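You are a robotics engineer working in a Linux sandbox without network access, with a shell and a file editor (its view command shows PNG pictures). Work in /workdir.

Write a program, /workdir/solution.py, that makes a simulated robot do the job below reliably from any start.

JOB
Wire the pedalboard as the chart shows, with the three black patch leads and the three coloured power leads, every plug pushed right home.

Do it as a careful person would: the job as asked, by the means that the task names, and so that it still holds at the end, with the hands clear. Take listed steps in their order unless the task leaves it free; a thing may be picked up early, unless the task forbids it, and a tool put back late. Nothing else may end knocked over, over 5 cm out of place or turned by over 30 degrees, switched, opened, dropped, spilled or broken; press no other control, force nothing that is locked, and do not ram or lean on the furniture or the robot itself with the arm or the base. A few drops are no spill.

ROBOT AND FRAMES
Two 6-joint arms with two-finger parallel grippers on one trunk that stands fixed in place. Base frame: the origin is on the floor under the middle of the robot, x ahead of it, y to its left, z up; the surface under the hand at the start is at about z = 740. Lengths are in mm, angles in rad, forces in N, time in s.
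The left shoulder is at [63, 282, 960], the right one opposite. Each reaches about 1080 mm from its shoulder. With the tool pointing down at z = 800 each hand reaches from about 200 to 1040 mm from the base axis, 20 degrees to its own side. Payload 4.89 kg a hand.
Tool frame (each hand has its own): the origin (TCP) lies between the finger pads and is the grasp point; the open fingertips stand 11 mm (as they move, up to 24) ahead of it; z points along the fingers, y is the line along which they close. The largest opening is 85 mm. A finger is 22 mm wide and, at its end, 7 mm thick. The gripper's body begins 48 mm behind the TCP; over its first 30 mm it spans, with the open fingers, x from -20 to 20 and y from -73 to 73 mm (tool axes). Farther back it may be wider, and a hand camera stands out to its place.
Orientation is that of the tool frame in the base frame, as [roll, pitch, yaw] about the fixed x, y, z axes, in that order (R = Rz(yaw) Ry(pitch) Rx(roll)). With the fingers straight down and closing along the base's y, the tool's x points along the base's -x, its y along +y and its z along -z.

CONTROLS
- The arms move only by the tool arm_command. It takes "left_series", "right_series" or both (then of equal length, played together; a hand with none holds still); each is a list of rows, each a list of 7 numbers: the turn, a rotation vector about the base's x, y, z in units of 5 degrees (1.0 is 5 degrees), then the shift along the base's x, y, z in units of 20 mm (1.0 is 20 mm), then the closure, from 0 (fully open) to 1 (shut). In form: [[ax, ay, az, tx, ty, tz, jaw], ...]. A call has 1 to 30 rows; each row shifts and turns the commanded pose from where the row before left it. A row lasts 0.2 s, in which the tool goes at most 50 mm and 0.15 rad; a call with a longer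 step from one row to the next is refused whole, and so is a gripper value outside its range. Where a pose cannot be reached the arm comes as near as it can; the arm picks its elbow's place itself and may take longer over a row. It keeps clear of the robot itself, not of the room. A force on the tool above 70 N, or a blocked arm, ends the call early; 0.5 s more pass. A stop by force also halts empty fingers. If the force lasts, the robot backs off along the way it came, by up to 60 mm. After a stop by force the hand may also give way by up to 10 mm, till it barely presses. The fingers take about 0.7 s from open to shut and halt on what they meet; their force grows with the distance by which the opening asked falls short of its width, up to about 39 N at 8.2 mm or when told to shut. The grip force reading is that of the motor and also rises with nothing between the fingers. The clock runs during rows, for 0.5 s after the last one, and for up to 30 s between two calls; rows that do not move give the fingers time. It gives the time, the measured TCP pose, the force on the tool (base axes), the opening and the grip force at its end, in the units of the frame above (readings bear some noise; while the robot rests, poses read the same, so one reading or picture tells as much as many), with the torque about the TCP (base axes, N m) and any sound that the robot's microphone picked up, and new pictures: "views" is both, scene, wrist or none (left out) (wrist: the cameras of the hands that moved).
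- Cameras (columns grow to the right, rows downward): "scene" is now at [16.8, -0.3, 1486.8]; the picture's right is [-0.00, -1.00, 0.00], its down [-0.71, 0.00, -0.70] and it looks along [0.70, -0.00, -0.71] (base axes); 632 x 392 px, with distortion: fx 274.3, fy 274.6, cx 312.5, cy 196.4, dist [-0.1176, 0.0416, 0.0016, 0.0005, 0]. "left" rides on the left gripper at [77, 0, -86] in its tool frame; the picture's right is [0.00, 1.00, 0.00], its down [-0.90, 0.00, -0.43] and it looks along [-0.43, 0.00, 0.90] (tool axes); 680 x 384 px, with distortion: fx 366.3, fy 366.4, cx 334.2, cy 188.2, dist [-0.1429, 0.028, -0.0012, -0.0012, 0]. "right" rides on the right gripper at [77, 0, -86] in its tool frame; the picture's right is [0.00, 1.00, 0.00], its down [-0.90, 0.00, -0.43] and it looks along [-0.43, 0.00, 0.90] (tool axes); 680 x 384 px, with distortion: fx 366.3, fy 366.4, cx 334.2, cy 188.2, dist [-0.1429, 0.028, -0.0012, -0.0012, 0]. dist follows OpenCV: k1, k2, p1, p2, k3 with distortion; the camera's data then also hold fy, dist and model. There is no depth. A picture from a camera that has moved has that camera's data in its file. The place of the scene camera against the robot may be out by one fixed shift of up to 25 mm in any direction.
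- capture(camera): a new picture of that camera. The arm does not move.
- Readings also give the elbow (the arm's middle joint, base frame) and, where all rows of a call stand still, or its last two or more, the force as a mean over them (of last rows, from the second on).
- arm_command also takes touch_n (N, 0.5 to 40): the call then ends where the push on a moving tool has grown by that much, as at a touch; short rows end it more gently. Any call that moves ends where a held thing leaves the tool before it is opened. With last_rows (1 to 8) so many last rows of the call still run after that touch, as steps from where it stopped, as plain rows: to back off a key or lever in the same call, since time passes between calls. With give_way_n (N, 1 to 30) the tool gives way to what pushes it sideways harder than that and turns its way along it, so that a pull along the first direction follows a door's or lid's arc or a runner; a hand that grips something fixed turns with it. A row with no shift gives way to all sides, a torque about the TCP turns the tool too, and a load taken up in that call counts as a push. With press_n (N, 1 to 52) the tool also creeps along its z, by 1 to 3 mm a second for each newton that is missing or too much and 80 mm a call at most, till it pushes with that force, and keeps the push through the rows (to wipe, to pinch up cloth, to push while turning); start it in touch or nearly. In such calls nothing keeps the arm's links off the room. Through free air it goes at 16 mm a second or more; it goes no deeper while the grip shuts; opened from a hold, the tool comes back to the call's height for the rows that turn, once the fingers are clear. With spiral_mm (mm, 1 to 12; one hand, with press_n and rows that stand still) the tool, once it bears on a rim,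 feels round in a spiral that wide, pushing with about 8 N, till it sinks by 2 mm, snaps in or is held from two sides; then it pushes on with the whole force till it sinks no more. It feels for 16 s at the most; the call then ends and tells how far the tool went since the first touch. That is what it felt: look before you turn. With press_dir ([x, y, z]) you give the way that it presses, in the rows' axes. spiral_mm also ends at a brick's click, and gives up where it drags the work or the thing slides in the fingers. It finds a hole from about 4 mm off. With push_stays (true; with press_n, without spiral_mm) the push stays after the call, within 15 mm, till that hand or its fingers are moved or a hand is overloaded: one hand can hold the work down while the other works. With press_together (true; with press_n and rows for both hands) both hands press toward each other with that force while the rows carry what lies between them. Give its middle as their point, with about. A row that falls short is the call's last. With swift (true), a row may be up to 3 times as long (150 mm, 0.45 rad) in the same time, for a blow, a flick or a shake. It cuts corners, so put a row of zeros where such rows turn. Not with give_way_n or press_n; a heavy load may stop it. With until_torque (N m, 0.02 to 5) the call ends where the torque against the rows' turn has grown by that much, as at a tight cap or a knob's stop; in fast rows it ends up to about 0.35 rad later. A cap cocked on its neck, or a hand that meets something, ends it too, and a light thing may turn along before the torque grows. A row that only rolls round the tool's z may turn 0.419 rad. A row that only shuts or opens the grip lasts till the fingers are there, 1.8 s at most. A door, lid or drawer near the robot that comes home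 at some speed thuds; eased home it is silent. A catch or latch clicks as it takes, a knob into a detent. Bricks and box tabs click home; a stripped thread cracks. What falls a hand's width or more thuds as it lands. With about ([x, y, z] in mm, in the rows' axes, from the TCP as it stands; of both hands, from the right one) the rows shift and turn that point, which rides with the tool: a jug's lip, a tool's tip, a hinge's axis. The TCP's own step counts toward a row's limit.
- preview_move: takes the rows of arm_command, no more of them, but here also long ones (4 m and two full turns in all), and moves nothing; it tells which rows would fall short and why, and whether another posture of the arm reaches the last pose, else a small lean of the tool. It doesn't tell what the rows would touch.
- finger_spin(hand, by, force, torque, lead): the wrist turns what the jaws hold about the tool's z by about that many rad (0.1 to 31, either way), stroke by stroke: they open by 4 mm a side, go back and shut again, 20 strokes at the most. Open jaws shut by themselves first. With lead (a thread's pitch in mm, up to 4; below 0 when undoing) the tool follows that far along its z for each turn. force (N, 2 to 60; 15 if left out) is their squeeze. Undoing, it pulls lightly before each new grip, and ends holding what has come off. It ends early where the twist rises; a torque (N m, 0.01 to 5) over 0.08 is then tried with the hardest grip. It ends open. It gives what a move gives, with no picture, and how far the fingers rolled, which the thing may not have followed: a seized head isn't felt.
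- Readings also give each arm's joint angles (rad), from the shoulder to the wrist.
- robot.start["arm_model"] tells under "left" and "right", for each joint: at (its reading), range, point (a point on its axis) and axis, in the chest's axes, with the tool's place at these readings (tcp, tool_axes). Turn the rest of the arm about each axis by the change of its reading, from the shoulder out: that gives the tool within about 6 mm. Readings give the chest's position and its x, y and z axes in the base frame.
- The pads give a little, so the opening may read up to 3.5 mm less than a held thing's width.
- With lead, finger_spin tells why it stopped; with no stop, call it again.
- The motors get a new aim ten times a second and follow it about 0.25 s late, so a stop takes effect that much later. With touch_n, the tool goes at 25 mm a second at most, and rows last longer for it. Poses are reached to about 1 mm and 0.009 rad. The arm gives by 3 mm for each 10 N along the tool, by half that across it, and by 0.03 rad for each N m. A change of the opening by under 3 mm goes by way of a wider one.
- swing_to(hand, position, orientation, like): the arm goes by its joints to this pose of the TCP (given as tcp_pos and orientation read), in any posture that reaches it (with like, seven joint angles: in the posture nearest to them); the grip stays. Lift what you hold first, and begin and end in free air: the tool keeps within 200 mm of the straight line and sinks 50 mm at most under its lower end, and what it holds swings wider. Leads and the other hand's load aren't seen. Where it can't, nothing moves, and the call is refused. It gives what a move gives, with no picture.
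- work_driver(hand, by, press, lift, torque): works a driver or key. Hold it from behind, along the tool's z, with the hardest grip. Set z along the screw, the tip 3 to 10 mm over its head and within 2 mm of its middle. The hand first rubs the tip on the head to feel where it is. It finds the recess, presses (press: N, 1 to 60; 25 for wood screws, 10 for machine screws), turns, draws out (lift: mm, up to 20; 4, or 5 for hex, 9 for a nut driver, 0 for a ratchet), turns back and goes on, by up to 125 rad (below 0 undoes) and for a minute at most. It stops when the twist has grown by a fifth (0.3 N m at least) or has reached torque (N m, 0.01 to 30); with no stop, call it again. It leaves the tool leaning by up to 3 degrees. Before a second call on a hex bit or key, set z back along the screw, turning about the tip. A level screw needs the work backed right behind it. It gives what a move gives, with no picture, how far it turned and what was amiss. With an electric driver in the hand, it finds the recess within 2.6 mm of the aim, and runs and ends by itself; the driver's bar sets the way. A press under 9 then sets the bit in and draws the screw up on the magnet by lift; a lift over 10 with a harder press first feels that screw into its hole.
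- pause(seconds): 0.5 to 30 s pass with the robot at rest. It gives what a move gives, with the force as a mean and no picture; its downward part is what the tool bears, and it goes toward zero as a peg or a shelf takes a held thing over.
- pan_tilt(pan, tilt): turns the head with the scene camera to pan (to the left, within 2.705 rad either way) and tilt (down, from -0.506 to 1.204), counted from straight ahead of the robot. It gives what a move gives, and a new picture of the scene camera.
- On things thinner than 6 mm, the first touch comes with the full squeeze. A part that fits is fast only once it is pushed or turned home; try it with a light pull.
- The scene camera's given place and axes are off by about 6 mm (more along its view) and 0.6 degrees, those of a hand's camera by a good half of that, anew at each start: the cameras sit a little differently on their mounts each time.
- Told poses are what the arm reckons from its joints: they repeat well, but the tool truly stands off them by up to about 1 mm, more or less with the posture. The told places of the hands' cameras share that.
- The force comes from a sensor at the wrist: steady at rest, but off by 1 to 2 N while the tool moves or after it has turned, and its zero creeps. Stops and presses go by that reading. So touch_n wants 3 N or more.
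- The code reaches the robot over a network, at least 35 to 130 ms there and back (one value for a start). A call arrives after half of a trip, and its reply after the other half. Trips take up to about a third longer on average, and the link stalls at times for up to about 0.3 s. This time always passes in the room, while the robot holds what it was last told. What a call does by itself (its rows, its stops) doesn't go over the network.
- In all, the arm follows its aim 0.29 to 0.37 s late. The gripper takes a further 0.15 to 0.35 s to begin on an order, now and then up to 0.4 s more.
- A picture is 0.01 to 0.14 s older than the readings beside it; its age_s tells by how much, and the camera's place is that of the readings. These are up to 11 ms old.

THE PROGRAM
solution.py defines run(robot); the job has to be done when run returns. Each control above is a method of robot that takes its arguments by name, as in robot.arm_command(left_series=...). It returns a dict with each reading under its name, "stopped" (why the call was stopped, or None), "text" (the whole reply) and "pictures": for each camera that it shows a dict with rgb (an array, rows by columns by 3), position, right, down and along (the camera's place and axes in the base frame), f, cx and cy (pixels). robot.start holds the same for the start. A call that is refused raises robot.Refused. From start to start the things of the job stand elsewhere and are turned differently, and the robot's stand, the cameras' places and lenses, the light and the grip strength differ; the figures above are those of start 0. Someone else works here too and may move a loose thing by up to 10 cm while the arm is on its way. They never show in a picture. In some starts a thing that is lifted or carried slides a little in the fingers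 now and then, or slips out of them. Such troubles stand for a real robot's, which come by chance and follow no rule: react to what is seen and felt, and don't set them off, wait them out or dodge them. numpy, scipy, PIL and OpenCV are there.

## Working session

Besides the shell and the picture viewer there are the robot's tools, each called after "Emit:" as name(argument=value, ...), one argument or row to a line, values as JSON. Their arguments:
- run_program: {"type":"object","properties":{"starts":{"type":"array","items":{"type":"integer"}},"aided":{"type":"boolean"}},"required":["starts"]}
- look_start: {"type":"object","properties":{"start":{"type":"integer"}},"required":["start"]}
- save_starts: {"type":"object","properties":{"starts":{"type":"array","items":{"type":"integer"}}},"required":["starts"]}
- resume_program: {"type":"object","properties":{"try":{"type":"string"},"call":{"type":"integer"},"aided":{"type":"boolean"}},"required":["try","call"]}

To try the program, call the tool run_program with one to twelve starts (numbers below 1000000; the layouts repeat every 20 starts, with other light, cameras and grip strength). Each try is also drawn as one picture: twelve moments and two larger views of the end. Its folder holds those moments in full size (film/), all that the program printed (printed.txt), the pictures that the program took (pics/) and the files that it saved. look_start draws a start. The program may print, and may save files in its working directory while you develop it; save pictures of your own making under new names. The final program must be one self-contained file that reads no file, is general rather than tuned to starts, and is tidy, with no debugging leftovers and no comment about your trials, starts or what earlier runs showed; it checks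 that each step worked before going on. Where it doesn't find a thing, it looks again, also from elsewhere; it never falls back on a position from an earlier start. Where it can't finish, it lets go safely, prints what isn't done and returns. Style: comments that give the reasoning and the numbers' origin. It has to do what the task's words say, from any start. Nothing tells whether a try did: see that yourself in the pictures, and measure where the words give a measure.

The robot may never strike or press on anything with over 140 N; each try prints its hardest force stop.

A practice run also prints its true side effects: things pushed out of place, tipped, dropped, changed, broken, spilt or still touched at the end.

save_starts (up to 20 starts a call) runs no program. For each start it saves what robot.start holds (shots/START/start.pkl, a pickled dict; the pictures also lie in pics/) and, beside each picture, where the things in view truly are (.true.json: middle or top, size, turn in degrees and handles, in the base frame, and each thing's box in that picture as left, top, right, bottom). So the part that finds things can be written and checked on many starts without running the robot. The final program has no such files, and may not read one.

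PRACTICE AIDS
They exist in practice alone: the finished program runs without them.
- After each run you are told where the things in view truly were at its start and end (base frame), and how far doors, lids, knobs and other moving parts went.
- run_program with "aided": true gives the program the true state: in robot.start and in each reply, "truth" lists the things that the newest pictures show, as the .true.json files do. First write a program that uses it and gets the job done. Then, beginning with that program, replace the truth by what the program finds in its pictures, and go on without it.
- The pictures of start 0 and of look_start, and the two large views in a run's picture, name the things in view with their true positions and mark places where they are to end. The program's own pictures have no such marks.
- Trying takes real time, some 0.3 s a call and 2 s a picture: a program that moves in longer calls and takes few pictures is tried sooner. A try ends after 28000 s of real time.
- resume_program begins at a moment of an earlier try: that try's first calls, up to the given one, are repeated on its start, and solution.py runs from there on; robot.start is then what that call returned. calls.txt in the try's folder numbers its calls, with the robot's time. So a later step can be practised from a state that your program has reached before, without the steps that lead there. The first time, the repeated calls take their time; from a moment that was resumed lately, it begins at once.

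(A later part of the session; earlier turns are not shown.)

```bash
cd /workdir && cat src/g_job.py
```

```text
# ---------------------------------------------------------------- the job

CARRY = 60.0            # fingertips over the table: clears the plugs that are in, which reach 50
CLEAR = KNOB_TOP + 7.0
LANE = -190.0           # leads are led along this x, outside the patch loops, which reach -160
NEAREST = 320.0         # in the base's x: any nearer, the arm meets the robot's body
STANDOFF = 7.0          # from pin to socket: the hole then shows just beyond the pin's tip
TUG = 7.0               # well over what dragging a lead takes, well under what moves the board
ATTEMPTS = 12           # at one socket, the fetching and freeing of its lead included
# A parked hand is above the other arm's wrist, and no nearer to the room than it starts.
PARKED = {"left": pose_of([450, 330, 1200], 0.0), "right": pose_of([450, -400, 1200], 0.0)}
HIGH_Y = {"left": (-200, 320), "right": (-400, 130)}    # a raised hand keeps off the parked one


class Wiring:
    def __init__(self, robot):
        self.robot = robot
        self.left, self.right = Hand(robot, "left"), Hand(robot, "right")
        self.hand = self.right
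        self.board, self.located = None, False
        self.table_z = TABLE_Z
        self.table = None                                       # the latest TableMap
        self.tried = []                                         # where this lead was reached for
        self.plugged = {}                                       # socket: kind of its lead
        self.tall = {side: np.zeros((0, 3)) for side in PARKED}     # points under tall things

    def above(self, x, y, height=CARRY, yaw=None):
        """The upright pose with the fingertips at this place in the board's frame."""
        x, y, z = self.board.world([x, y, height + FINGERTIP])
        return pose_of([max(x, NEAREST), y, z], self.board.yaw if yaw is None else yaw)

    def raised(self, height=CARRY):
        """The present pose, with the fingertips at least that high."""
        pose = self.hand.aim.copy()
        pose[2] = max(pose[2], self.table_z + height + FINGERTIP)
        return pose

    def park(self):
        self.hand.move(self.raised(CLEAR), PARKED[self.hand.side])

    def use(self, hand):
        """Work with this hand from now on, the other one being out of its way."""
        if hand is not self.hand:
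            self.park()
            self.hand = hand
        if not (hand.calibrated and self.located):
            self.locate_board()

    # ------------------------------------------------------------ getting to know the place

    def glimpse_board(self):
        """The board's rough place from the head camera, which looks round if need be."""
        pan, tilt = self.robot.start["head pan, tilt"]
        for aside, lower in ((0, 0), (0.3, 0.1), (-0.3, 0.1), (0, -0.2)):
            reply = self.robot.pan_tilt(pan=pan + aside, tilt=tilt + lower)
            board = find_board(View(reply["pictures"]["scene"]))
            if board:
                return board
        raise Setback("the pedalboard isn't in sight")

    def locate_board(self):
        """Find the board's exact place; a hand's first call also calibrates its camera."""
        hand = self.hand
        self.located = False
        self.park()
        rough = self.glimpse_board()
        hand.opening = 20.0
        board = find_board(hand.look(viewing_pose(rough.world([110, 70, 60]), 400, rough.yaw,
                                                  20 * DEG)))
        if board is None:
            raise Setback("the hand camera doesn't find the pedalboard")
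        self.board = board
        free = [name for name in SOCKET_Y if name not in self.plugged]
        if hand.calibrated:
            views = [(0.7 * SOCKET_Y[name], 0, 40) for name in (free[0], free[-1])]
        else:
            # Turns about two axes tell a shift of the camera from a shift of the board.
            views = [(100, 0, 45), (40, 45, 35), (0, 0, 8), (-20, -45, 35), (-100, 0, 45)]
            self.feel_table()
        board.origin[2] = self.table_z
        pictures, mount = [], hand.mount
        for y, yaw, lean in views:
            pose = viewing_pose(board.world([0, y, SOCKET_HEIGHT + 15]), 190,
                                board.yaw + yaw * DEG, lean * DEG)
            pictures.append(hand.look(pose).picture)
            fitted = fit_sockets(pictures, free, board, mount, not hand.calibrated)
            if fitted is None:
                raise Setback("the views of the sockets don't agree")
            board, mount = fitted
        self.board, self.located, hand.mount, hand.calibrated = board, True, mount, True

    def feel_table(self):
        hand = self.hand
        self.survey([(LANE, 0)])
        spot = self.clear_spot(self.board.world([LANE, 0, 0]))
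        hand.opening = 20.0
        hand.move(self.above(*spot, CLEAR), self.above(*spot, 25))
        if not hand.move(self.above(*spot, -20), speed=8, touch=4):
            raise Setback("the fingers don't meet the table")
        self.table_z = hand.position[2] - FINGERTIP
        hand.move(self.raised(130))

    def overlook(self, target, distance):
        """A view down on target, with the camera as nearly over it as the arm's reach allows."""
        hand = self.hand
        for lean in np.arange(-12, 30, 4) * DEG:
            pose = viewing_pose(target, distance, 0.0, lean)
            pose[1] = np.clip(pose[1], *HIGH_Y[hand.side])
            if hand.reaches(pose):
                break
        if hand.aim[2] < self.raised(CLEAR)[2] - 5:
            hand.move(self.raised(CLEAR))
        hand.opening = FULL_OPENING
        return hand.look(pose)

    def survey(self, spots):
        """Map the table round these spots (x, y in the board's frame), at 1 mm a pixel."""
        targets = self.board.world([[x, y, 0] for x, y in spots])
        # The fingers hide the picture's far third, so the camera is aimed beyond each spot.
        views = [self.overlook(target + [70, 0, 0], 370) for target in targets]
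        hiding = [box([BOARD_FRONT, BOARD_BACK], [-BOARD_HALF_WIDTH, BOARD_HALF_WIDTH],
                      [0, PEDAL_FOOT]),
                  box([0, PEDAL_DEPTH + 4], [-224, 224], [PEDAL_FOOT, PEDAL_TOP + 2])]
        hiding += [box([-kind.body - 4, 0], [-8, 8], [-8, 8]) + [0, SOCKET_Y[name], SOCKET_HEIGHT]
                   for name, kind in self.plugged.items()]
        corners = np.vstack([targets - [220, 400, 0], targets + [220, 400, 0]])
        self.table = TableMap(views, corners, self.table_z, list(map(self.board.world, hiding)))

    def survey_at(self, y, attempt):
        """Map the table before the board or, far enough out, beside it. Each attempt differs a bit."""
        ahead, aside = 35 * (attempt % 3), 50 * (attempt % 2)
        if abs(y) < 250:
            self.use(self.hand)
            self.survey([(x - ahead, y - np.sign(y) * aside) for x in (-230, -60)])
            return
        self.use(self.left if y > 0 else self.right)
        self.survey([(x + ahead, 330 - aside if y > 0 else aside - 380) for x in (-190, 10, 210)])
        # A chart leans back over its foot, which is 190 mm deep and may be hidden.
        cards = self.table.points[::6, ::6][self.table.card[::6, ::6]]
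        tall = [cards + back * heading(self.board.yaw) for back in (0, 60, 120, 180)]
        if y > 0:
            tall.append(self.table.wall(self.board))
        tall = np.vstack(tall)
        x, y, _ = self.board.local(tall).T
        self.tall[self.hand.side] = tall[(x > BOARD_BACK) | (abs(y) > 450)]

    def line_of(self, plug):
        """The cable of a plug on the table, from the plug on."""
        return self.table.trace(plug.tail(), plug.frame.yaw + np.pi, plug.kind.colour,
                                plug.kind.cable)

    def outlet(self, anchor):
        """Where the map shows the cable leaving the plug that is in this socket."""
        sleeve = self.plugged[anchor].body + SLEEVE
        return self.table.shown(self.board.world([-sleeve, SOCKET_Y[anchor], SOCKET_HEIGHT]))

    def mates(self, plugs, anchor):
        """Of these black plugs, which look alike, the anchored lead's; none while that's in doubt."""
        outlet, near = self.outlet(anchor), []
        for plug in plugs:
            # Where its cable ends: at the outlet, or at another loose plug?
            ends = [outlet] + [other.tail() for other in plugs if other is not plug]
            misses = np.linalg.norm(self.line_of(plug)[-8:, None] - ends, axis=2).min(0)
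            DBG('mate', self.board.local(plug.tail())[:2], np.linalg.norm(plug.tail() - outlet).round(), misses)
            if (np.linalg.norm(plug.tail() - outlet) < PATCH.cable + 10
                    and (misses.argmin() == 0 or misses.min() > 25)):
                near.append((misses[0], plug))
        # A loop that stands up can't be followed, but then no other plug may be within reach.
        near.sort(key=lambda option: option[0])
        return [plug for miss, plug in near[:1] if miss < 30 or len(near) == 1]

    def seek(self, kind, anchor, places, attempt):
        """The plugs that would do, from the first of these places (y) that has any."""
        loose = sum(2 for lead, *_ in WIRING if lead is kind) - [*self.plugged.values()].count(kind)
        for index, place in enumerate(places):
            if any(abs(place - earlier) < 50 for earlier in places[:index]):
                continue
            self.survey_at(place, attempt)
            plugs = [plug for plug in self.table.plugs(kind) if not self.behind(plug.frame.origin)]
            plugs = self.mates(plugs, anchor) if anchor and kind is PATCH else plugs[:loose]
            if plugs:
                return plugs
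        return []

    def behind(self, point):
        """Whether a point of the map is behind the board's front, where pedals and chart show."""
        x, y, _ = self.board.local(point)
        return x > 15 and abs(y) < BOARD_HALF_WIDTH - 10

    # ------------------------------------------------------------ picking up

    def has_room(self, hand, pose):
        """Whether the arm reaches this pose and keeps off the board, the charts and the wall."""
        axes = axes_of(pose)
        if not (hand.reaches(pose) and hand.reaches(shifted(pose, CLEAR * UP))
                and hand.outward * pose[1] > -250):
            return False
        # The nearly shut gripper's outline: height over the fingertips, half length, half width.
        outline = [box([-x, 0, x], np.linspace(-y, y, 9), [FINGERTIP - height]) for height, x, y in (
            (0, 11, 17), (5, 11, 24), (28, 14, 30), (36, 14, 44), (55, 20, 58), (72, 20, 66))]
        outline.append(box([-25, 25], [-25, 25], [25]) + CAMERA_AT)
        x, y, z = self.board.local(np.vstack(outline) @ axes.T + pose[:3]).T
        hits = ((x > BOARD_FRONT - 4) & (x < BOARD_BACK + 4) & (z < KNOB_TOP + 4)
                & (abs(y) < np.where(z < PEDAL_FOOT + 4, BOARD_HALF_WIDTH + 4, 228)))
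        for name, kind in self.plugged.items():
            hits |= ((abs(x) < kind.body + SLEEVE + 6) & (abs(y - SOCKET_Y[name]) < 12)
                     & (z < SOCKET_HEIGHT + 13))
        # The gripper's body, the camera and the forearm's end, each with its radius and 10 mm more.
        parts = [(pose[:3] - 60 * axes[:, 2], 78), (pose[:3] + axes @ CAMERA_AT, 50),
                 (hand.wrist(pose)[0], 72)]
        tall = np.vstack(list(self.tall.values()))[:, :2]
        return not hits.any() and all((np.linalg.norm(tall - middle[:2], axis=1) > radius).all()
                                      for middle, radius in parts)

    def grip_pose(self, hand, point, yaws, tilts):
        """The least tilted pose that has room, with the fingertips round point, or None."""
        for tilt in tilts:
            for yaw in yaws:
                for toward in (yaw + np.pi / 2, yaw - np.pi / 2):
                    pose = pose_of(point, yaw, tilt * DEG, toward)
                    pose = shifted(pose, -(FINGERTIP - MAP_HEIGHT) * axes_of(pose)[:, 2])
                    if self.has_room(hand, pose):
                        return pose
        return None

    def plug_pose(self, hand, plug):
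        frame = plug.by_body().frame
        yaw = wrapped(frame.yaw)
        # The wrist lacks 20 degrees of a full turn; shutting fingers turn a plug that little.
        yaws = [yaw + whole + slack * DEG for slack in (0, -6, 6, -11, 11)
                for whole in (0, -2 * np.pi * np.sign(yaw)) if not slack or abs(yaw) > 2]
        return self.grip_pose(hand, frame.origin, yaws, (0, 3, 6, 9))

    def crowding(self, site):
        """What is in the fingers' way: a cable counts up to 100, a plug 200, a failed grip 130."""
        failed = sum(np.linalg.norm(site.frame.origin - point) < 12 for point in self.tried)
        return self.table.footing(site)[0] + 130 * failed

    def choose(self, hand, plugs):
        """Of these plugs the one that is best to grip, or None if the hand has room at none."""
        options = []
        for plug in plugs:
            pose, crowding = self.plug_pose(hand, plug), self.crowding(plug.by_body())
            DBG('option', self.board.local(plug.frame.origin)[:2], round(wrapped(plug.frame.yaw - self.board.yaw) / DEG), round(plug.score, 2), round(crowding), None if pose is None else round(np.linalg.norm(pose[4:]) / DEG))
            if pose is not None and crowding < 130:
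                way = np.linalg.norm(self.board.local(plug.frame.origin) - [LANE, 0, 0])
                doubt = max(0, 0.9 - plug.score)
                options.append((way + 6 * crowding + 15 * tilt_of(pose) + 3000 * doubt, plug))
        return min(options, key=lambda option: option[0])[1] if options else None

    def close_look(self, pose):
        """A map of what lies under pose, from where the fingertips just don't hide it."""
        hand = self.hand
        hover = shifted(pose, axes_of(pose) @ [-12, 0, -CLEAR])
        over = shifted(hover, np.clip(hand.aim[2] - hover[2], 0, 40) * UP)
        view = hand.look(over if hand.reaches(over) else hover, hover)
        return TableMap([view], pose[:3] + box([-90, 90], [-90, 90], [0]), self.table_z, [])

    def pinch(self, pose, **options):
        """Feel down to the table at pose and shut the fingers."""
        if pose is None:
            raise Setback("seen from near, the hand has no room there")
        hand, down = self.hand, axes_of(pose)[:, 2]
        hand.move(shifted(pose, -CARRY * down), shifted(pose, -22 * down), speed=100)
        # A stop takes 0.3 s, so the last stretch is slow.
        hand.move(shifted(pose, -14 * down), shifted(pose, 3 * down), speed=[20, 7], touch=4)
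        hand.grip(0.0, **options)
        DBG('pinch', hand.position[2] - pose[2], hand.width, hand.position - pose[:3])
        if hand.width < 1.5:
            raise Setback("the fingers shut on nothing")

    def pick(self, plug):
        """Grip the plug's body. Gives its hold, or None if that won't do to push it in."""
        hand, kind = self.hand, plug.kind
        self.tried.append(plug.by_body().frame.origin)
< truncated lines 278-290 >
...t_to_push(kind, hold):
        """Whether the fingers, which reach 11 mm ahead, stay off the pedal with the plug home."""
        return (hold is not None and abs(hold[2]) < 14 * DEG and hold[0] < kind.body + 2
                and hold[0] > 12 + (PEDAL_TOP - SOCKET_HEIGHT) * max(0, hold[2]))

    def way_out(self, anchor):
        """Poses that lift what is held and, from beside the board, bring it round the corner."""
        x, y, _ = self.board.local(self.hand.position)
        # A loose lead is taken wide, so that the rest of it follows clear of the board too.
        corner = (-70, y) if anchor else (LANE, np.sign(y) * 330)
        beside = abs(y) > 200 and x > corner[0] + (0 if anchor else 60)
        return [self.raised()] + [self.above(*corner, yaw=self.hand.aim[3])] * int(beside)

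    def clear_spot(self, near, anchor=None, beyond=0.0):
        """A bare place before the board, near that point and within an anchored lead's reach."""
        board, table = self.board, self.table
        spots = box(np.arange(-240, -90, 10), np.arange(-360, 341, 10), [0])
        cost = (np.linalg.norm((spots - board.local(near))[:, :2], axis=1)
                + 4 * np.maximum(0, 55 - table.at(depth_in(table.taken < 0.5), board.world(spots)))
                + 6 * np.maximum(0, spots[:, 0] + 140))
        if anchor:
            kind = self.plugged[anchor]
            span = np.linalg.norm(spots - [-kind.body - SLEEVE, SOCKET_Y[anchor], 0], axis=1)
            # The bends at both ends use up some 50 mm, and a taut cable would drag the board.
            cost += 100 * np.maximum(0, span - 0.9 * (kind.cable - beyond) + 30)
        return spots[cost.argmin(), :2]

    def set_down(self, anchor, near=None, beyond=0.0, yaw=None):
        """Carry what is held to a clear spot, or till it meets resistance, and lay it down."""
        hand, way = self.hand, self.way_out(anchor)
        spot = self.clear_spot(way[-1][:3] if near is None else near, anchor, beyond)
        hand.move(way[0], speed=60)
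        if hand.move(*way[1:], self.above(*spot, yaw=yaw), speed=25, touch=TUG):
            self.located = False        # a tug may have moved the board
        height = hand.aim[2] - FINGERTIP - self.table_z
        hand.move(*(shifted(hand.aim, (rest - height) * UP) for rest in (15, 1.5)),
                  speed=[25, 10], touch=4)
        if self.board.local(hand.position)[0] < -70:
            hand.grip(hand.width + 25)  # so wide that a sleeve can't stay wedged between the pads
        self.let_go()

    def let_go(self):
        if self.hand.opening == 0:
            self.hand.grip(max(self.hand.width + 5, 15))
        self.hand.move(self.raised(CLEAR), speed=100)

    def draw_out(self, kind, anchor, plugs, lines):
        """Draw a plug that can't be gripped onto bare table, by its pin or its cable's line."""
        hand = self.hand

        def pose_at(frame):
            yaw = wrapped(2 * frame.yaw) / 2
            return self.grip_pose(hand, frame.origin, (yaw, yaw - np.pi * np.sign(yaw)), (0, 4, 8, 14))

        sites = [(plug.by_pin(), plug) for plug in plugs] + [
            (site, None) for line in lines for site in self.table.cable_sites(line, kind.colour)]
        options = [(self.crowding(site) + site.beyond / 2 + tilt_of(pose) ** 2 / 2, site, plug)
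                   for site, plug in sites if (pose := pose_at(site.frame)) is not None]
        if not options:
            raise Setback(f"no part of the {kind.colour} lead is within reach")
        _, site, plug = min(options, key=lambda option: option[0])
        DBG('draw', 'PIN' if plug else 'CABLE', site.beyond, round(self.crowding(site)))
        self.tried.append(site.frame.origin)
        hand.opening = 20.0
        near = self.close_look(pose_at(site.frame))
        site = near.plug_again(plug).by_pin() if plug else near.cable_again(site, kind.colour)
        left, right = near.footing(site)[1]
        hand.opening = left + right
        self.pinch(pose_at(site.frame.moved(0, (left - right) / 2)))
        self.set_down(anchor, beyond=site.beyond, yaw=hand.aim[3])

    # ------------------------------------------------------------ plugging in

    def facing(self, socket, hold, gap):
        """The pose that has the held plug on the socket's axis, its body that far off the face."""
        pose = pose_of(self.board.world([-gap, SOCKET_Y[socket], SOCKET_HEIGHT]), self.board.yaw,
                       -hold[2])
        return shifted(pose, -axes_of(pose) @ on_plug(hold, 0.0))

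    def sight_socket(self, view, socket):
        """Make up for a small shift of the board, from the hole as it shows between the fingers."""
        pixel = find_socket(view, self.board, socket, 7, size=5.0, least=0.7)
        if pixel is not None:
            expected = socket_at(self.board, socket)
            shift = view.cast([pixel], expected, UP)[0] - expected
            self.board = Frame(self.board.origin + shift, self.board.yaw)
        DBG('hole', None if pixel is None else shift[:2])
        return pixel is not None

    def push(self, kind, home):
        """Push the held plug in, toward the pose home. Tells whether it went right in.

        A plug snaps some 1.7 mm short of its stop, and the board slides from about 20 N on; the
        arm gives by 1 mm for each 2.7 N, so steps of 1.6 mm reach the one and spare the other.
        """
        hand, inward = self.hand, heading(self.board.yaw)

        def lacking():
            return (home[:3] - hand.position) @ inward

        depth = -lacking()
        hand.move(shifted(home, depth * inward), speed=40)
        rest, force, since_snap = hand.force, 0.0, 0
        for stop in [5 - kind.pin, *np.arange(1.0, 16, 1.6)]:
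            if stop < depth:
                continue
            before = lacking()
            most = 8 if stop < -15 else 2 * kind.drag + 3       # a long pin starts in freely
            blocked = hand.move(shifted(home, stop * inward), speed=12,
                                touch=max(4, most - force) if stop - depth > 2 else None)
            force, depth = (rest - hand.force) @ inward, stop
            since_snap += since_snap > 0 or "snap" in hand.heard
            stands = before - lacking() < 0.5
            DBG('push', round(stop, 1), round(lacking(), 1), round(force, 1), blocked, hand.heard)
            if since_snap and not blocked and (stands or since_snap > 3):
                return True
            if blocked or force > most:
                return since_snap > 0 or lacking() < 2
        return since_snap > 0

    def release(self, kind, socket):
        """Let go of a plug that is in, and look whether it stays."""
        hand = self.hand
        hand.move(hand.measured_pose(hand.aim[3]), speed=40)    # else the bent arm springs forward
        hand.grip(2 * kind.radius + 5)                          # any wider meets the next plugs
        gap = measure_gap(hand.look(self.raised(CLEAR), speed=100), self.board, socket, kind)
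        DBG('gap', gap)
        TRUE('plug', socket_at(self.board, socket), 22)
        if gap is None:
            self.plugged.pop(socket, None)
            raise Setback("the plug didn't stay in its socket")
        self.plugged[socket] = kind

    def plug_in(self, kind, socket, anchor, hold):
        hand, off = self.hand, kind.pin + STANDOFF
        way = self.way_out(anchor)
        if anchor is None:      # outside the loops, with the rest of the lead trailing
            way.append(self.above(LANE, SOCKET_Y[socket]))
        way += [shifted(self.facing(socket, hold, off + back), (CARRY - SOCKET_HEIGHT + 6) * UP)
                for back in (30, 5)]
        hand.move(*way[:-1], speed=120)
        if hand.move(way[-1], self.facing(socket, hold, off), speed=25, touch=TUG):
            self.located = False
            raise Setback("something holds the plug back from its socket")
        view = hand.look(hand.aim)
        # The pads fix the plug sideways; its height is what a slide in them leaves in doubt.
        for higher in (0, 2, -2, 4):
            TRUE('plug', hand.position, 28)
            hold = measure_hold(hand, view, kind, hold, False)
            if hand.width < kind.radius or not self.fit_to_push(kind, hold):
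                hand.move(shifted(hand.aim, -25 * heading(self.board.yaw)), speed=60)
                raise Setback("the plug has slipped in the fingers")
            sighted = self.sight_socket(view, socket)
            if self.push(kind, shifted(self.facing(socket, hold, 0), higher * UP)):
                self.release(kind, socket)
                return
            view = hand.look(shifted(self.facing(socket, hold, off), higher * UP), speed=30)
            if not sighted:
                break
        self.located = False
        raise Setback("the plug doesn't go in")

    def attempt(self, kind, socket, anchor, plugs):
        """One step toward a filled socket: plug one of plugs in, or else bring it to hand."""
        if not plugs and not anchor:
            raise Setback(f"no loose {kind.colour} plug is in sight")
        if not plugs:           # it is hidden, but its cable leads to it
            line = self.table.trace(self.outlet(anchor), self.board.yaw + np.pi, kind.colour,
                                    kind.cable)
            self.draw_out(kind, anchor, [], [line[::-1]])
            return
        # A long lead would drag a plug from beside the board against it, so none is left there.
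        far = [plug for plug in plugs
               if kind is not PATCH and self.board.local(plug.frame.origin)[0] > 70]
        plugs = far or plugs
        over_socket = self.above(-kind.grip, SOCKET_Y[socket], CLEAR)
        hands = [self.hand, self.left if self.hand is self.right else self.right]
        for hand in sorted(hands, key=lambda hand: not hand.reaches(over_socket)):
            plug = self.choose(hand, plugs)
            if plug is not None:
                self.use(hand)
                hold = self.pick(plug)
                if len(far) > 1:
                    self.set_down(anchor)
                elif not hand.reaches(over_socket):
                    self.set_down(anchor, self.board.world([LANE, 0, 0]))   # for the other hand
                elif hold is None:
                    self.set_down(anchor)
                else:
                    self.plug_in(kind, socket, anchor, hold)
                return
        self.draw_out(kind, anchor, plugs, [self.line_of(plug) for plug in plugs])

    def connect(self, kind, socket, anchor):
        """Fill a socket, with the lead that is in socket anchor or with a loose one."""
        side = 1 if kind is PATCH else -1       # where such leads are looked for first
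        places = [330 * side, 0, -330 * side]
        if anchor:
            near = np.clip(SOCKET_Y[anchor] + side * kind.cable / 2, -200, 200)
            places = [near, SOCKET_Y[anchor], 330 * side]
        last, self.tried = [], []
        for attempt in range(ATTEMPTS):
            try:
                self.attempt(kind, socket, anchor, self.seek(kind, anchor, last + places, attempt))
            except (Setback, self.robot.Refused) as setback:
                print(f"{socket}: {setback}")
                self.recover(anchor)
            if socket in self.plugged:
                return True
            if self.board and self.hand.position[2] < self.table_z + 2 * CLEAR:
                last = [self.board.local(self.hand.position)[1]]    # where the lead was left
        return False

    def recover(self, anchor):
        """Lay down the plug that the hand holds, if any, and lift the hand clear."""
        with suppress(Setback, self.robot.Refused):
            if self.hand.opening == 0 and self.hand.width > 7:
                self.set_down(anchor)
        with suppress(Setback, self.robot.Refused):
            self.let_go()

    # ------------------------------------------------------------ checking

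    def inspect(self):
        """Look along the row of plugs. Gives those that stand out, and forgets those that are gone."""
        self.use(self.hand)
        gaps = {}
        for middle in (80, -120):
            view = self.overlook(self.board.world([0, middle, SOCKET_HEIGHT]), 260)
            gaps.update({name: measure_gap(view, self.board, name, kind)
                         for name, kind in self.plugged.items() if abs(SOCKET_Y[name] - middle) < 100})
        DBG('gaps', {n: g and round(g, 1) for n, g in gaps.items()})
        gaps = {name: gap for name, gap in gaps.items() if gap is not None}
        self.plugged = {name: self.plugged[name] for name in gaps}
        if len(gaps) > 4:       # a board that has slid a little shifts them all along one line
            ys, values = np.array([[SOCKET_Y[name], gap] for name, gap in gaps.items()]).T
            line = least_squares(lambda x: values - x[0] - x[1] * ys / 200, [0, 0], loss="soft_l1",
                                 f_scale=0.2)
            gaps = dict(zip(gaps, line.fun))
        return {name: gap for name, gap in gaps.items() if gap > 1.0}

    def push_again(self, socket, gap):
        kind = self.plugged[socket]
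        hold = np.array([kind.grip, FINGERTIP - kind.radius, 0.0])
        over = self.above(-gap - kind.grip, SOCKET_Y[socket], CLEAR)
        if not self.hand.reaches(over):
            self.use(self.left if self.hand is self.right else self.right)
        hand = self.hand
        hand.opening = 2 * kind.radius + 5
        hand.move(shifted(over, 30 * UP))
        hand.look(shifted(over, (CARRY - CLEAR) * UP))
        if hand.move(self.facing(socket, hold, gap), speed=10, touch=4):
            raise Setback("the fingers don't get round the plug")
        hand.grip(0.0)
        self.push(kind, self.facing(socket, hold, 0))
        self.release(kind, socket)

    def wire(self):
        """Do the job, check it and mend what the check shows. Gives the sockets that aren't done."""
        for _ in range(3):
            stuck = None
            for kind, *pair in WIRING:
                for socket, other in (pair, pair[::-1]):
                    # A half-plugged lead's loose plug must not pass for another lead's.
                    if socket not in self.plugged and kind is not stuck:
                        DBG('=====', socket)
                        if not self.connect(kind, socket, other if other in self.plugged else None):
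                            stuck = kind
            DBG('=====', 'inspect')
            proud = self.inspect()
            undone = [name for _, *pair in WIRING for name in pair
                      if name in proud or name not in self.plugged]
            if not undone:
                break
            for socket, gap in proud.items():
                try:
                    self.push_again(socket, gap)
                except (Setback, self.robot.Refused) as setback:
                    print(f"{socket}: {setback}")
                    self.let_go()
        return undone
```

```bash
cd /workdir && sed -n 270,296p src/g_job.py; cat src/d_table.py
```

```text
        DBG('pinch', hand.position[2] - pose[2], hand.width, hand.position - pose[:3])
        if hand.width < 1.5:
            raise Setback("the fingers shut on nothing")

    def pick(self, plug):
        """Grip the plug's body. Gives its hold, or None if that won't do to push it in."""
        hand, kind = self.hand, plug.kind
        self.tried.append(plug.by_body().frame.origin)
        hand.opening = 2 * plug.by_body().distances[0]
        pose = self.plug_pose(hand, self.close_look(self.plug_pose(hand, plug)).plug_again(plug))
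        self.pinch(pose, views="wrist")
        below = (hand.position[2] - self.table_z - kind.radius) / -hand.axes[2, 2]
        # A plug whose axis is less than 3 mm up the pads springs out of them under load.
        if below > FINGERTIP - 3.2 or abs(hand.width - 2 * kind.radius) > 1.5:
            self.let_go()
            raise Setback("something keeps the fingers from closing round the plug")
        hold = measure_hold(hand, hand.view(), kind, np.array([kind.grip, below, 0.0]), True)
        return hold if self.fit_to_push(kind, hold) else None

    @staticmethod
    def fit_to_push(kind, hold):
        """Whether the fingers, which reach 11 mm ahead, stay off the pedal with the plug home."""
        return (hold is not None and abs(hold[2]) < 14 * DEG and hold[0] < kind.body + 2
                and hold[0] > 12 + (PEDAL_TOP - SOCKET_HEIGHT) * max(0, hold[2]))

    def way_out(self, anchor):
        """Poses that lift what is held and, from beside the board, bring it round the corner."""


# ---------------------------------------------------------------- finding the leads

MAP_HEIGHT = 5.0        # maps are drawn at about the height of a lying plug's axis
TRACE_STEP = 4.0
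STRETCH = box(np.arange(-10, 10.1), [0], [0])       # as much of a cable as the fingers hold


@dataclass
class Site:
    """A place to grip a lead. Its frame is under the fingers' middle, with x along the lead."""
    frame: Frame
    distances: tuple            # from the lead's axis to each open finger, the best one first
    beyond: float = 0.0         # the length of cable between it and the nearer plug


@dataclass
class Plug:
    """A plug on the table. Its frame is at the body's front end, with x along the pin."""
    kind: Kind
    frame: Frame
    score: float

    def tail(self):
        return self.frame.world([-self.kind.body - SLEEVE, 0.0, 0.0])

    def by_body(self):
        return Site(self.frame.moved(-self.kind.grip, 0), (self.kind.radius + 3.25,))

    def by_pin(self):
        return Site(self.frame.moved(12 + self.kind.pin / 10, 0), (4.0,))


def plug_parts(kind):
    """Points on and beside a plug's parts; of the body, those that a cable wouldn't cover."""
    def area(start, end, inner, outer, sides=(1, -1)):
        return box(np.arange(start + 0.5, end), np.kron(sides, np.arange(inner + 0.5, outer)), [0])

    rear, radius = -kind.body, kind.radius
    return {"body": area(rear, 0, 2, radius), "sleeve": area(rear - SLEEVE + 1, rear, 0, 2),
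            "left": area(rear, 0, radius, radius + 3, [1]),
            "right": area(rear, 0, radius, radius + 3, [-1]),
            "ends": np.vstack([area(0, 3, 3.5, radius), area(rear - 3, rear, 0, radius)]),
            "pin": area(2, kind.pin - 1, 0, 2), "beside pin": area(2, kind.pin - 1, 4, 6)}


class TableMap:
    """What lies on the table within an area, at 1 mm a cell, from views of one hand camera.

    Each cell's colour is taken as a ratio to the bare table round it, so that neither the light
    nor the camera's colour cast matters.
    """

    def __init__(self, views, corners, table_z, hiding):
        self.origin = np.r_[np.floor(corners.min(0)[:2]), table_z + MAP_HEIGHT]
        far = corners.max(0)
        self.points = grid(np.arange(self.origin[0], far[0]), np.arange(self.origin[1], far[1]),
                           self.origin[2:])[:, :, 0]
        total, weights = np.zeros(self.points.shape), np.zeros(self.points.shape[:2])
        pale, eyes = np.zeros(weights.shape, bool), np.zeros(total.shape)
        for view in views:
            shown = view.sample(view.unhidden(hiding), self.points) > 0.999
            if shown[::4, ::4].any():
                rgb = view.sample(view.rgb, self.points) + 1
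                nearness = 100 / np.linalg.norm(self.points - view.position, axis=2)
                weight = nearness ** 12 * ramp(depth_in(shown), 0, 20) ** 3
                total += weight[..., None] * rgb / self.ground(rgb, shown)
                eyes += weight[..., None] * view.position
                weights += weight
                red = blurred(rgb[..., 0], 2)       # the table's own sheen stays under 1.3
                pale |= shown & (red > 1.35 * np.median(red[shown]))
        self.seen, self.card = weights > 0, self.cards(pale)
        eyes[self.seen] /= weights[self.seen, None]
        eyes[~self.seen] = views[-1].position
        self.sight = self.points - eyes
        self.ratio = np.ones(self.points.shape, np.float32)
        self.ratio[self.seen] = total[self.seen] / weights[self.seen, None]
        self.ratio = blurred(self.ratio, 0.6)
        # Blur smears colour wide; half of the strongest chroma nearby marks the true outline.
        chroma = np.ptp(self.ratio, axis=2) / np.sqrt(self.ratio.max(2))
        self.cables = {}
        for colour, sure in colour_maps(self.ratio, 0.13).items():
            strongest = ndimage.maximum_filter(blurred(sure * chroma, 0.8), 11)
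            self.cables[colour] = ramp(sure * chroma / np.maximum(strongest, 0.2), 0.2, 0.8)
        self.brightness = self.ratio.mean(2)
        coloured = np.max(list(self.cables.values()), axis=0)
        self.cables["black"] = ramp(self.ratio.max(2), 0.72, 0.45)
        self.metal = ramp(self.ratio.min(2), 0.9, 1.25) * (1 - coloured)
        bright = ramp(self.brightness, 1.15, 1.35)
        self.taken = np.max([coloured, self.cables["black"], bright, ~self.seen], axis=0)

    @staticmethod
    def ground(rgb, shown):
        """The median colour over 76 mm, which is the table's wherever only leads lie."""
        small, known = np.minimum(rgb[::4, ::4], 255).astype(np.uint8), shown[::4, ::4]
        spread = blurred(small * known[..., None], 10) / (blurred(known, 10)[..., None] + 1e-9)
        small[~known] = spread[~known]
        return cv2.resize(blurred(cv2.medianBlur(small, 19), 1), shown.shape[::-1]) + 0.5

    @staticmethod
    def cards(pale):
        """The cells of pale things too large to be plugs, with what is printed on them."""
        labels, _ = ndimage.label(ndimage.binary_opening(pale, iterations=2))
        large = (np.bincount(labels.ravel()) > 2000)[labels] & (labels > 0)
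        return depth_in(depth_in(~large) < 50) > 38

    def at(self, layer, points):
        cells = np.moveaxis(points[..., :2] - self.origin[:2], -1, 0)
        return ndimage.map_coordinates(layer, cells, output=float, order=1)

    def slant(self, point):
        """How far the line of sight to a point runs sideways for each mm that it falls."""
        sight = np.array([self.at(self.sight[..., k], point[None])[0] for k in range(3)])
        return sight * [1, 1, 0] / -sight[2] if sight[2] < -100 else np.zeros(3)

    def shown(self, point):
        """Where the map shows a point that is above the table."""
        height = point[2] - self.origin[2]
        return point + height * (self.slant(point) - UP)

    def footing(self, site):
        """The area (mm2) of other things under the fingers, and each one's best distance there."""
        sole = box(np.arange(-12, 12.1), np.arange(-0.5, 8), [0])   # 22 by 7 mm and a margin
        soles = sole + np.outer(site.distances, [0, 1, 0])[:, None]
        areas = np.array([ramp(self.at(self.taken, site.frame.world(soles * [1, side, 1])),
                               0.5, 0.95).sum(1) for side in (1, -1)])
        best = (areas + np.arange(len(soles))).argmin(1)
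        return areas[[0, 1], best].sum(), np.take(site.distances, best)

    def wall(self, board):
        """Points along the foot of a wall to the left of the board; none where there is none.

        It shows as the one shadow line that runs straight through the whole map.
        """
        shade = blurred(self.brightness, 2)
        best, foot = 0.1, np.zeros((0, 3))
        for yaw in np.arange(-24, 24.1, 0.75) * DEG:
            lines = board.moved(0, 0, yaw).world(
                grid(np.arange(-400, 500, 10), np.arange(380, 850, 2), [0])[:, :, 0])
            inside = lines - 25 * heading(board.yaw + yaw + np.pi / 2)
            darker = np.clip(self.at(shade, inside) - self.at(shade, lines), 0, 0.3)
            darker *= self.at(self.seen.astype(float), lines) > 0.99
            strength = np.sort(darker, axis=0)[-35]     # what holds over 350 mm: no lead does
            if strength.max() > best:
                best, foot = strength.max(), lines[:, strength.argmax()]
        return foot

    def plugs(self, kind):
        """The plugs of this kind that lie on the table, surest first."""
        body = self.metal if kind is PATCH else self.cables[kind.colour]
        parts = plug_parts(kind)

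        def signs(places):
            """How plainly body, sleeve and pin show at each of these places (x, y, yaw)."""
            x, y, yaw = np.transpose(places)[..., None]

            def mean(layer, part):
                points = x + 1j * y + np.exp(1j * yaw) * (parts[part] @ [1, 1j, 0])
                return self.at(layer, np.stack([points.real, points.imag], -1)).mean(-1)

            # The barer side counts for more, since another plug may lie against this one.
            barer, other = np.sort([mean(body, "left"), mean(body, "right")], axis=0)
            around = 0.6 * barer + 0.18 * other + 0.22 * mean(body, "ends")
            pin = mean(self.brightness, "pin") - mean(self.brightness, "beside pin")
            return np.stack([mean(body, "body") - around, mean(self.cables["black"], "sleeve"),
                             np.tanh(2 * pin)], -1)

        def score(places):
            return signs(places) @ [1.0, 0.15, 0.15]

        # A cable fades in the narrow blur, and a broad patch of colour stays in the wide one.
        thick = blurred(body, kind.radius / 2) - 0.6 * blurred(body, 3 * kind.radius)
        spots = (thick > 0.45) & (thick == ndimage.maximum_filter(thick, 9)) & ~self.card
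        spots = self.points[spots][np.argsort(-thick[spots])][:40] * [1, 1, 0]
        # Two bodies that touch make one spot, so a plug is looked for to either side of it.
        ways = [box(np.arange(4, kind.body, 4), side * kind.radius * np.arange(0, 2, 0.5),
                    np.arange(-180, 180, 10) * DEG) for side in (1, -1)]
        ways = [Rotation.from_rotvec(way * UP).apply(way) for way in ways]
        found = []
        for guesses in (spot + way for spot in spots for way in ways):
            scores = score(guesses)
            if scores.max() < 0.45:
                continue
            guess = guesses[scores.argmax()]
            change, best = climb(lambda change: score(guess + change), [1.5, 1.5, 5 * DEG])
            place = guess + change
            frame = Frame(np.r_[place[:2], self.origin[2]], place[2])
            DBG2(kind.colour, frame.origin, round(frame.yaw / DEG), signs(place).round(2).tolist())
            if (signs(place) > [0.33, 0.45, 0.45]).all():       # a plain plug has 0.7 to 0.9 of each
                # Seen aslant, the body's ends show where its top, not its axis, has them.
                back = 0.8 * kind.radius * self.slant(frame.origin) @ heading(frame.yaw)
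                found.append(Plug(kind, frame.moved(-back, 0), best))
        plugs = []
        for plug in sorted(found, key=lambda plug: -plug.score):
            middle = plug.frame.world([-kind.body / 2, 0, 0])
            offsets = [other.frame.local(middle) + [kind.body / 2, 0, 0] for other in plugs]
            if all(abs(x) > 0.8 * kind.body or abs(y) > 1.3 * kind.radius for x, y, _ in offsets):
                plugs.append(plug)
        return plugs

    def trace(self, start, yaw, colour, length):
        """The smooth line of that length that best follows a cable from start on (beam search).

        Bends cost, so the line goes straight through crossings and short hidden stretches.
        """
        layer = blurred(self.cables[colour], 1.2)
        bends = np.array([-0.5, -0.32, -0.18, -0.07, 0.0, 0.07, 0.18, 0.32, 0.5])
        lines, yaws, scores = start[None, None], np.array([yaw]), np.zeros(1)
        for _ in range(round(length / TRACE_STEP)):
            parent = np.repeat(np.arange(len(yaws)), len(bends))
            bend = np.tile(bends, len(yaws))
            yaws = yaws[parent] + bend
            ends = lines[parent, -1] + TRACE_STEP * np.c_[np.cos(yaws), np.sin(yaws), 0 * yaws]
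            scores = scores[parent] + self.at(layer, ends) - 3 * bend ** 2
            if lines.shape[1] > 3:          # no stretch of cable counts twice
                gaps = np.linalg.norm(lines[parent, :-3] - ends[:, None], axis=2)
                scores -= 0.7 * (gaps.min(1) < 3)
            order = np.argsort(-scores)
            states = np.c_[ends[:, :2] / 1.5, yaws / 0.15].round()[order]
            keep = order[np.sort(np.unique(states, axis=0, return_index=True)[1])[:300]]
            lines = np.concatenate([lines[parent[keep]], ends[keep, None]], axis=1)
            yaws, scores = yaws[keep], scores[keep]
        return lines[0]

    def cable_sites(self, line, colour):
        """The straight and plainly seen stretches in the first half of a cable's line."""
        for index in range(3, len(line) // 2):
            frame = Frame(line[index], np.arctan2(*(line[index + 2] - line[index - 2])[1::-1]))
            if self.at(self.cables[colour], frame.world(STRETCH)).mean() > 0.6:
                yield Site(frame, (7.0, 5.5, 4.0, 3.0), index * TRACE_STEP)

    def cable_again(self, site, colour):
        """A site on a cable, taken from another map, as this one shows it."""
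        layer, frame = blurred(self.cables[colour], 2), site.frame
        change, score = climb(lambda x: self.at(layer, frame.moved(0, *x).world(STRETCH)).mean(),
                              [2, 8 * DEG])
        DBG('cable', site.beyond, frame.origin, change, round(score, 2))
        if score < 0.35 or abs(change[0]) > 10:
            raise Setback("the cable isn't where it was seen")
        return Site(frame.moved(0, *change), site.distances, site.beyond)

    def plug_again(self, plug):
        """A plug from another map as this one shows it."""
        for seen in self.plugs(plug.kind):
            x, y, _ = plug.frame.local(seen.frame.origin)
            if abs(x) < 12 and abs(y) < 7 and np.cos(seen.frame.yaw - plug.frame.yaw) > 0.94:
                DBG('pick', seen.frame.origin, np.array([x, y]), round(seen.frame.yaw / DEG), round(seen.score, 2))
                TRUE('plug', seen.frame.origin)
                return seen
        raise Setback("the plug isn't where it was seen")
```

```bash
cd /workdir && cat src/e_hand.py src/z_run.py; cat dev/mk.sh dev/final.sh dev/vs.py
```

```text
# ---------------------------------------------------------------- the hands

FULL_OPENING = 85.0
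FINGERTIP = 24.0                # ahead of the TCP, with the fingers nearly shut
CAMERA_AT, CAMERA_ALONG = np.array([77.0, 0.0, -86.0]), np.array([-0.43, 0.0, 0.903])
ROW_TIME, MOST_ROWS, ROW_TURN = 0.2, 30, 0.13
JOINT_PLAY = np.repeat([0.6, 0.005], 3)         # how nearly a commanded pose is reached


class Hand:
    """One arm with its gripper and camera."""

    def __init__(self, robot, side):
        self.robot, self.side = robot, side
        self.outward = 1 if side == "left" else -1
        self.mount, self.calibrated = np.zeros(6), False
        model = robot.start["arm_model"][side]
        joints, across = np.array(model["point"]), np.array(model["axis"][1])
        self.shoulder = joints[0] + robot.start["chest position"]
        self.arm_length = sum(np.linalg.norm(np.cross(joints[k + 1] - joints[k], across))
                              for k in (2, 3))
        to_tool = model["tcp"] - joints[5]
        self.wrist_links = (np.linalg.norm(joints[5] - joints[4]),
                            np.linalg.norm(np.cross(to_tool, model["axis"][6])),
                            abs(to_tool @ model["axis"][6]))
        self.most_roll = model["range"][6][1] - 0.06
        self.read(robot.start)
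        self.opening = self.width
        self.aim = self.measured_pose(0.0)

    def read(self, reply):
        def own(name):
            return np.array(reply[f"{self.side}_{name}"])

        self.position, self.force, self.width = own("tcp_pos"), own("wrist_force"), own("width")
        self.axes = Rotation.from_euler("xyz", own("orientation")).as_matrix()
        self.heard = str(reply.get("heard", ""))
        self.picture = (reply.get("pictures") or {}).get(self.side)

    def measured_pose(self, near_yaw):
        fingers = self.axes[:, 2]
        pose = pose_of(self.position, 0.0, np.arccos(min(1.0, -fingers[2])),
                       np.arctan2(fingers[1], fingers[0]))
        level = turn([*pose[4:], 0.0]).T @ self.axes
        pose[3] = near_yaw + wrapped(np.arctan2(-level[1, 0], -level[0, 0]) - near_yaw)
        return pose

    def wrist(self, pose):
        """Where the forearm ends for this pose, and the heading of the arm's upright plane."""
        aside, ahead, down = self.wrist_links
        fingers = axes_of(pose)[:, 2]
        last = pose[:3] - down * fingers
        out = (last - self.shoulder)[:2]
        skew = np.arcsin(min(1.0, aside / np.linalg.norm(out)))
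        azimuth = np.arctan2(out[1], out[0]) + self.outward * skew
        across = heading(azimuth + np.pi / 2)
        link = np.cross(fingers, across)
        return last - ahead * link / np.linalg.norm(link) + self.outward * aside * across, azimuth

    def reaches(self, pose):
        wrist, azimuth = self.wrist(pose)
        return (np.linalg.norm(wrist - self.shoulder) < self.arm_length - 20
                and abs(pose[3] - azimuth) < self.most_roll)

    def play(self, poses, **options):
        """One call, a row for each pose. Gives the reason if it was stopped."""
        rows = []
        for before, after in zip([self.aim, *poses], poses):
            rotation = Rotation.from_matrix(axes_of(after) @ axes_of(before).T).as_rotvec()
            closure = np.clip(1 - self.opening / FULL_OPENING, 0, 1)
            row = np.r_[rotation / (5 * DEG), (after - before)[:3] / 20, closure]
            rows.append(row.round(6).tolist())
        reply = self.robot.arm_command(**{f"{self.side}_series": rows}, **options)
        self.read(reply)
        # Rows count from the commanded pose. A stop or a row that falls short leaves that where
        # the tool is.
        short = "out of reach" in reply["text"] or np.linalg.norm(self.position - poses[-1][:3]) > 15
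        if reply["stopped"] or short:
            nearest = min([self.aim, *poses], key=lambda pose: np.linalg.norm(
                np.r_[pose[:3] - self.position, 100 * (axes_of(pose) - self.axes).ravel()]))
            self.aim = self.measured_pose(nearest[3])
        else:
            self.aim = poses[-1]
        return reply["stopped"]

    def move(self, *targets, speed=200.0, touch=None, look=False):
        """Go through these poses in straight lines, at one speed (mm/s) or one for each line.

        With touch (N) it ends where the push has grown by that much, and tells whether it did.
        """
        poses = [self.aim]
        for target, pace in zip(targets, np.broadcast_to(speed, len(targets))):
            step = target - poses[-1]
            count = max(np.linalg.norm(step[:3]) / (pace * ROW_TIME),
                        np.linalg.norm(step[3:]) / ROW_TURN, 1)
            poses.extend(np.linspace(poses[-1], target, int(np.ceil(count)) + 1)[1:])
        poses = poses[1:] + poses[-1:] * look       # the arm lags: a still row before a picture
        options = {"touch_n": float(touch)} if touch else {}
        for first in range(0, len(poses), MOST_ROWS):
            if look and first + MOST_ROWS >= len(poses):
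                options["views"] = "wrist"
            stopped = self.play(poses[first:first + MOST_ROWS], **options)
            if stopped and touch and "force" in stopped:
                return True
            if stopped:
                raise Setback(stopped)
        return False

    def look(self, *targets, speed=200.0):
        """Go through these poses in free air and give the hand camera's view from the last."""
        self.move(*targets, speed=speed, look=True)
        # What the tool lacks now, beyond the joints' play, is an error in the reckoned aim.
        lack = self.measured_pose(self.aim[3]) - self.aim
        self.aim = self.aim + lack - np.clip(lack, -JOINT_PLAY, JOINT_PLAY)
        return self.view()

    def grip(self, opening, **options):
        self.opening = opening
        self.play([self.aim], **options)

    def view(self):
        if self.picture is None:
            self.picture = self.robot.capture(camera=self.side)["pictures"][self.side]
        SAVE(self)
        fingers = [part @ self.axes.T + self.position for part in finger_boxes(self.width)]
        return View(self.picture, self.mount, fingers)


def finger_boxes(width):
    """Boxes in the tool frame round each finger and its links, with 2 mm to spare."""
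    tip = FINGERTIP - 13 * (width / FULL_OPENING) ** 2       # the tips draw back as they open
    inner = width / 2 - 2
    parts = [box([-13, 13], [inner, inner + 13], [tip - 30, tip + 2]),
             box([-16, 16], [inner, inner + 30], [tip - 60, tip - 27]),
             box([-21, 21], [inner, inner + 50], [tip - 70, tip - 40])]
    return parts + [part * [1, -1, 1] for part in parts]


def viewing_pose(target, distance, yaw, lean):
    """The tool pose that has target in the middle of the hand camera's picture."""
    pose = pose_of(target, yaw, lean)
    return shifted(pose, -axes_of(pose) @ (CAMERA_AT + distance * CAMERA_ALONG))


def run(robot):
    job = Wiring(robot)
    JOB(job)
    try:
        undone = job.wire()
    except (Setback, robot.Refused) as setback:
        print(f"Can't go on: {setback}")
        undone = [name for _, *pair in WIRING for name in pair if name not in job.plugged]
        undone.append("the last check")
    with suppress(Setback, robot.Refused):
        job.let_go()
        job.park()
    print("Not done: " + ", ".join(undone) if undone else "All twelve plugs are home.")
#!/bin/bash
# mk.sh [main file]: debug build
cd /workdir; cat src/[a-y]_*.py ${1:-src/z_run.py} dev/debug.py > solution.py; python3 -m py_compile solution.py; date
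#!/bin/bash
# clean build -> $1 (default solution.py)
cd /workdir; out=${1:-solution.py}
cat src/[a-z]_*.py | grep -vE '^\s*(DBG|DBG2|TRUE|SAVE|JOB)\(' > $out; python3 -m py_compile $out
awk 'length>100{print FNR": "length": "$0}' $out; grep -nE 'DBG|TRUE\(|SAVE|JOB\(' $out; wc -l $out
import sys,pickle,cv2,numpy as np
# vs.py cols scale run:view,view ...   (optional crop x0,x1,y0,y1 via env)
import os
cols,sc=int(sys.argv[1]),float(sys.argv[2]); ims=[]
crop=eval(os.environ.get('CROP','0,680,0,384'))
for a in sys.argv[3:]:
    r,vs=a.split(':')
    for v in vs.split(','):
        im=pickle.load(open(f'/workdir/runs/{r}/view{int(v):03d}.pkl','rb'))['picture']['rgb'][::-1,::-1,::-1]
        im=im[crop[2]:crop[3],crop[0]:crop[1]]
        im=(255*(im/255.)**.75).astype(np.uint8)
        im=cv2.resize(im,None,fx=sc,fy=sc,interpolation=cv2.INTER_CUBIC if sc>=1 else cv2.INTER_AREA)
        cv2.putText(im,f'{r.split("start")[1]}:{v}',(3,14),0,.5,(0,255,255),1); ims.append(cv2.copyMakeBorder(im,0,2,0,2,0))
while len(ims)%cols: ims.append(np.zeros_like(ims[0]))
cv2.imwrite('/workdir/v/a.png',np.vstack([np.hstack(ims[i:i+cols]) for i in range(0,len(ims),cols)]))
```

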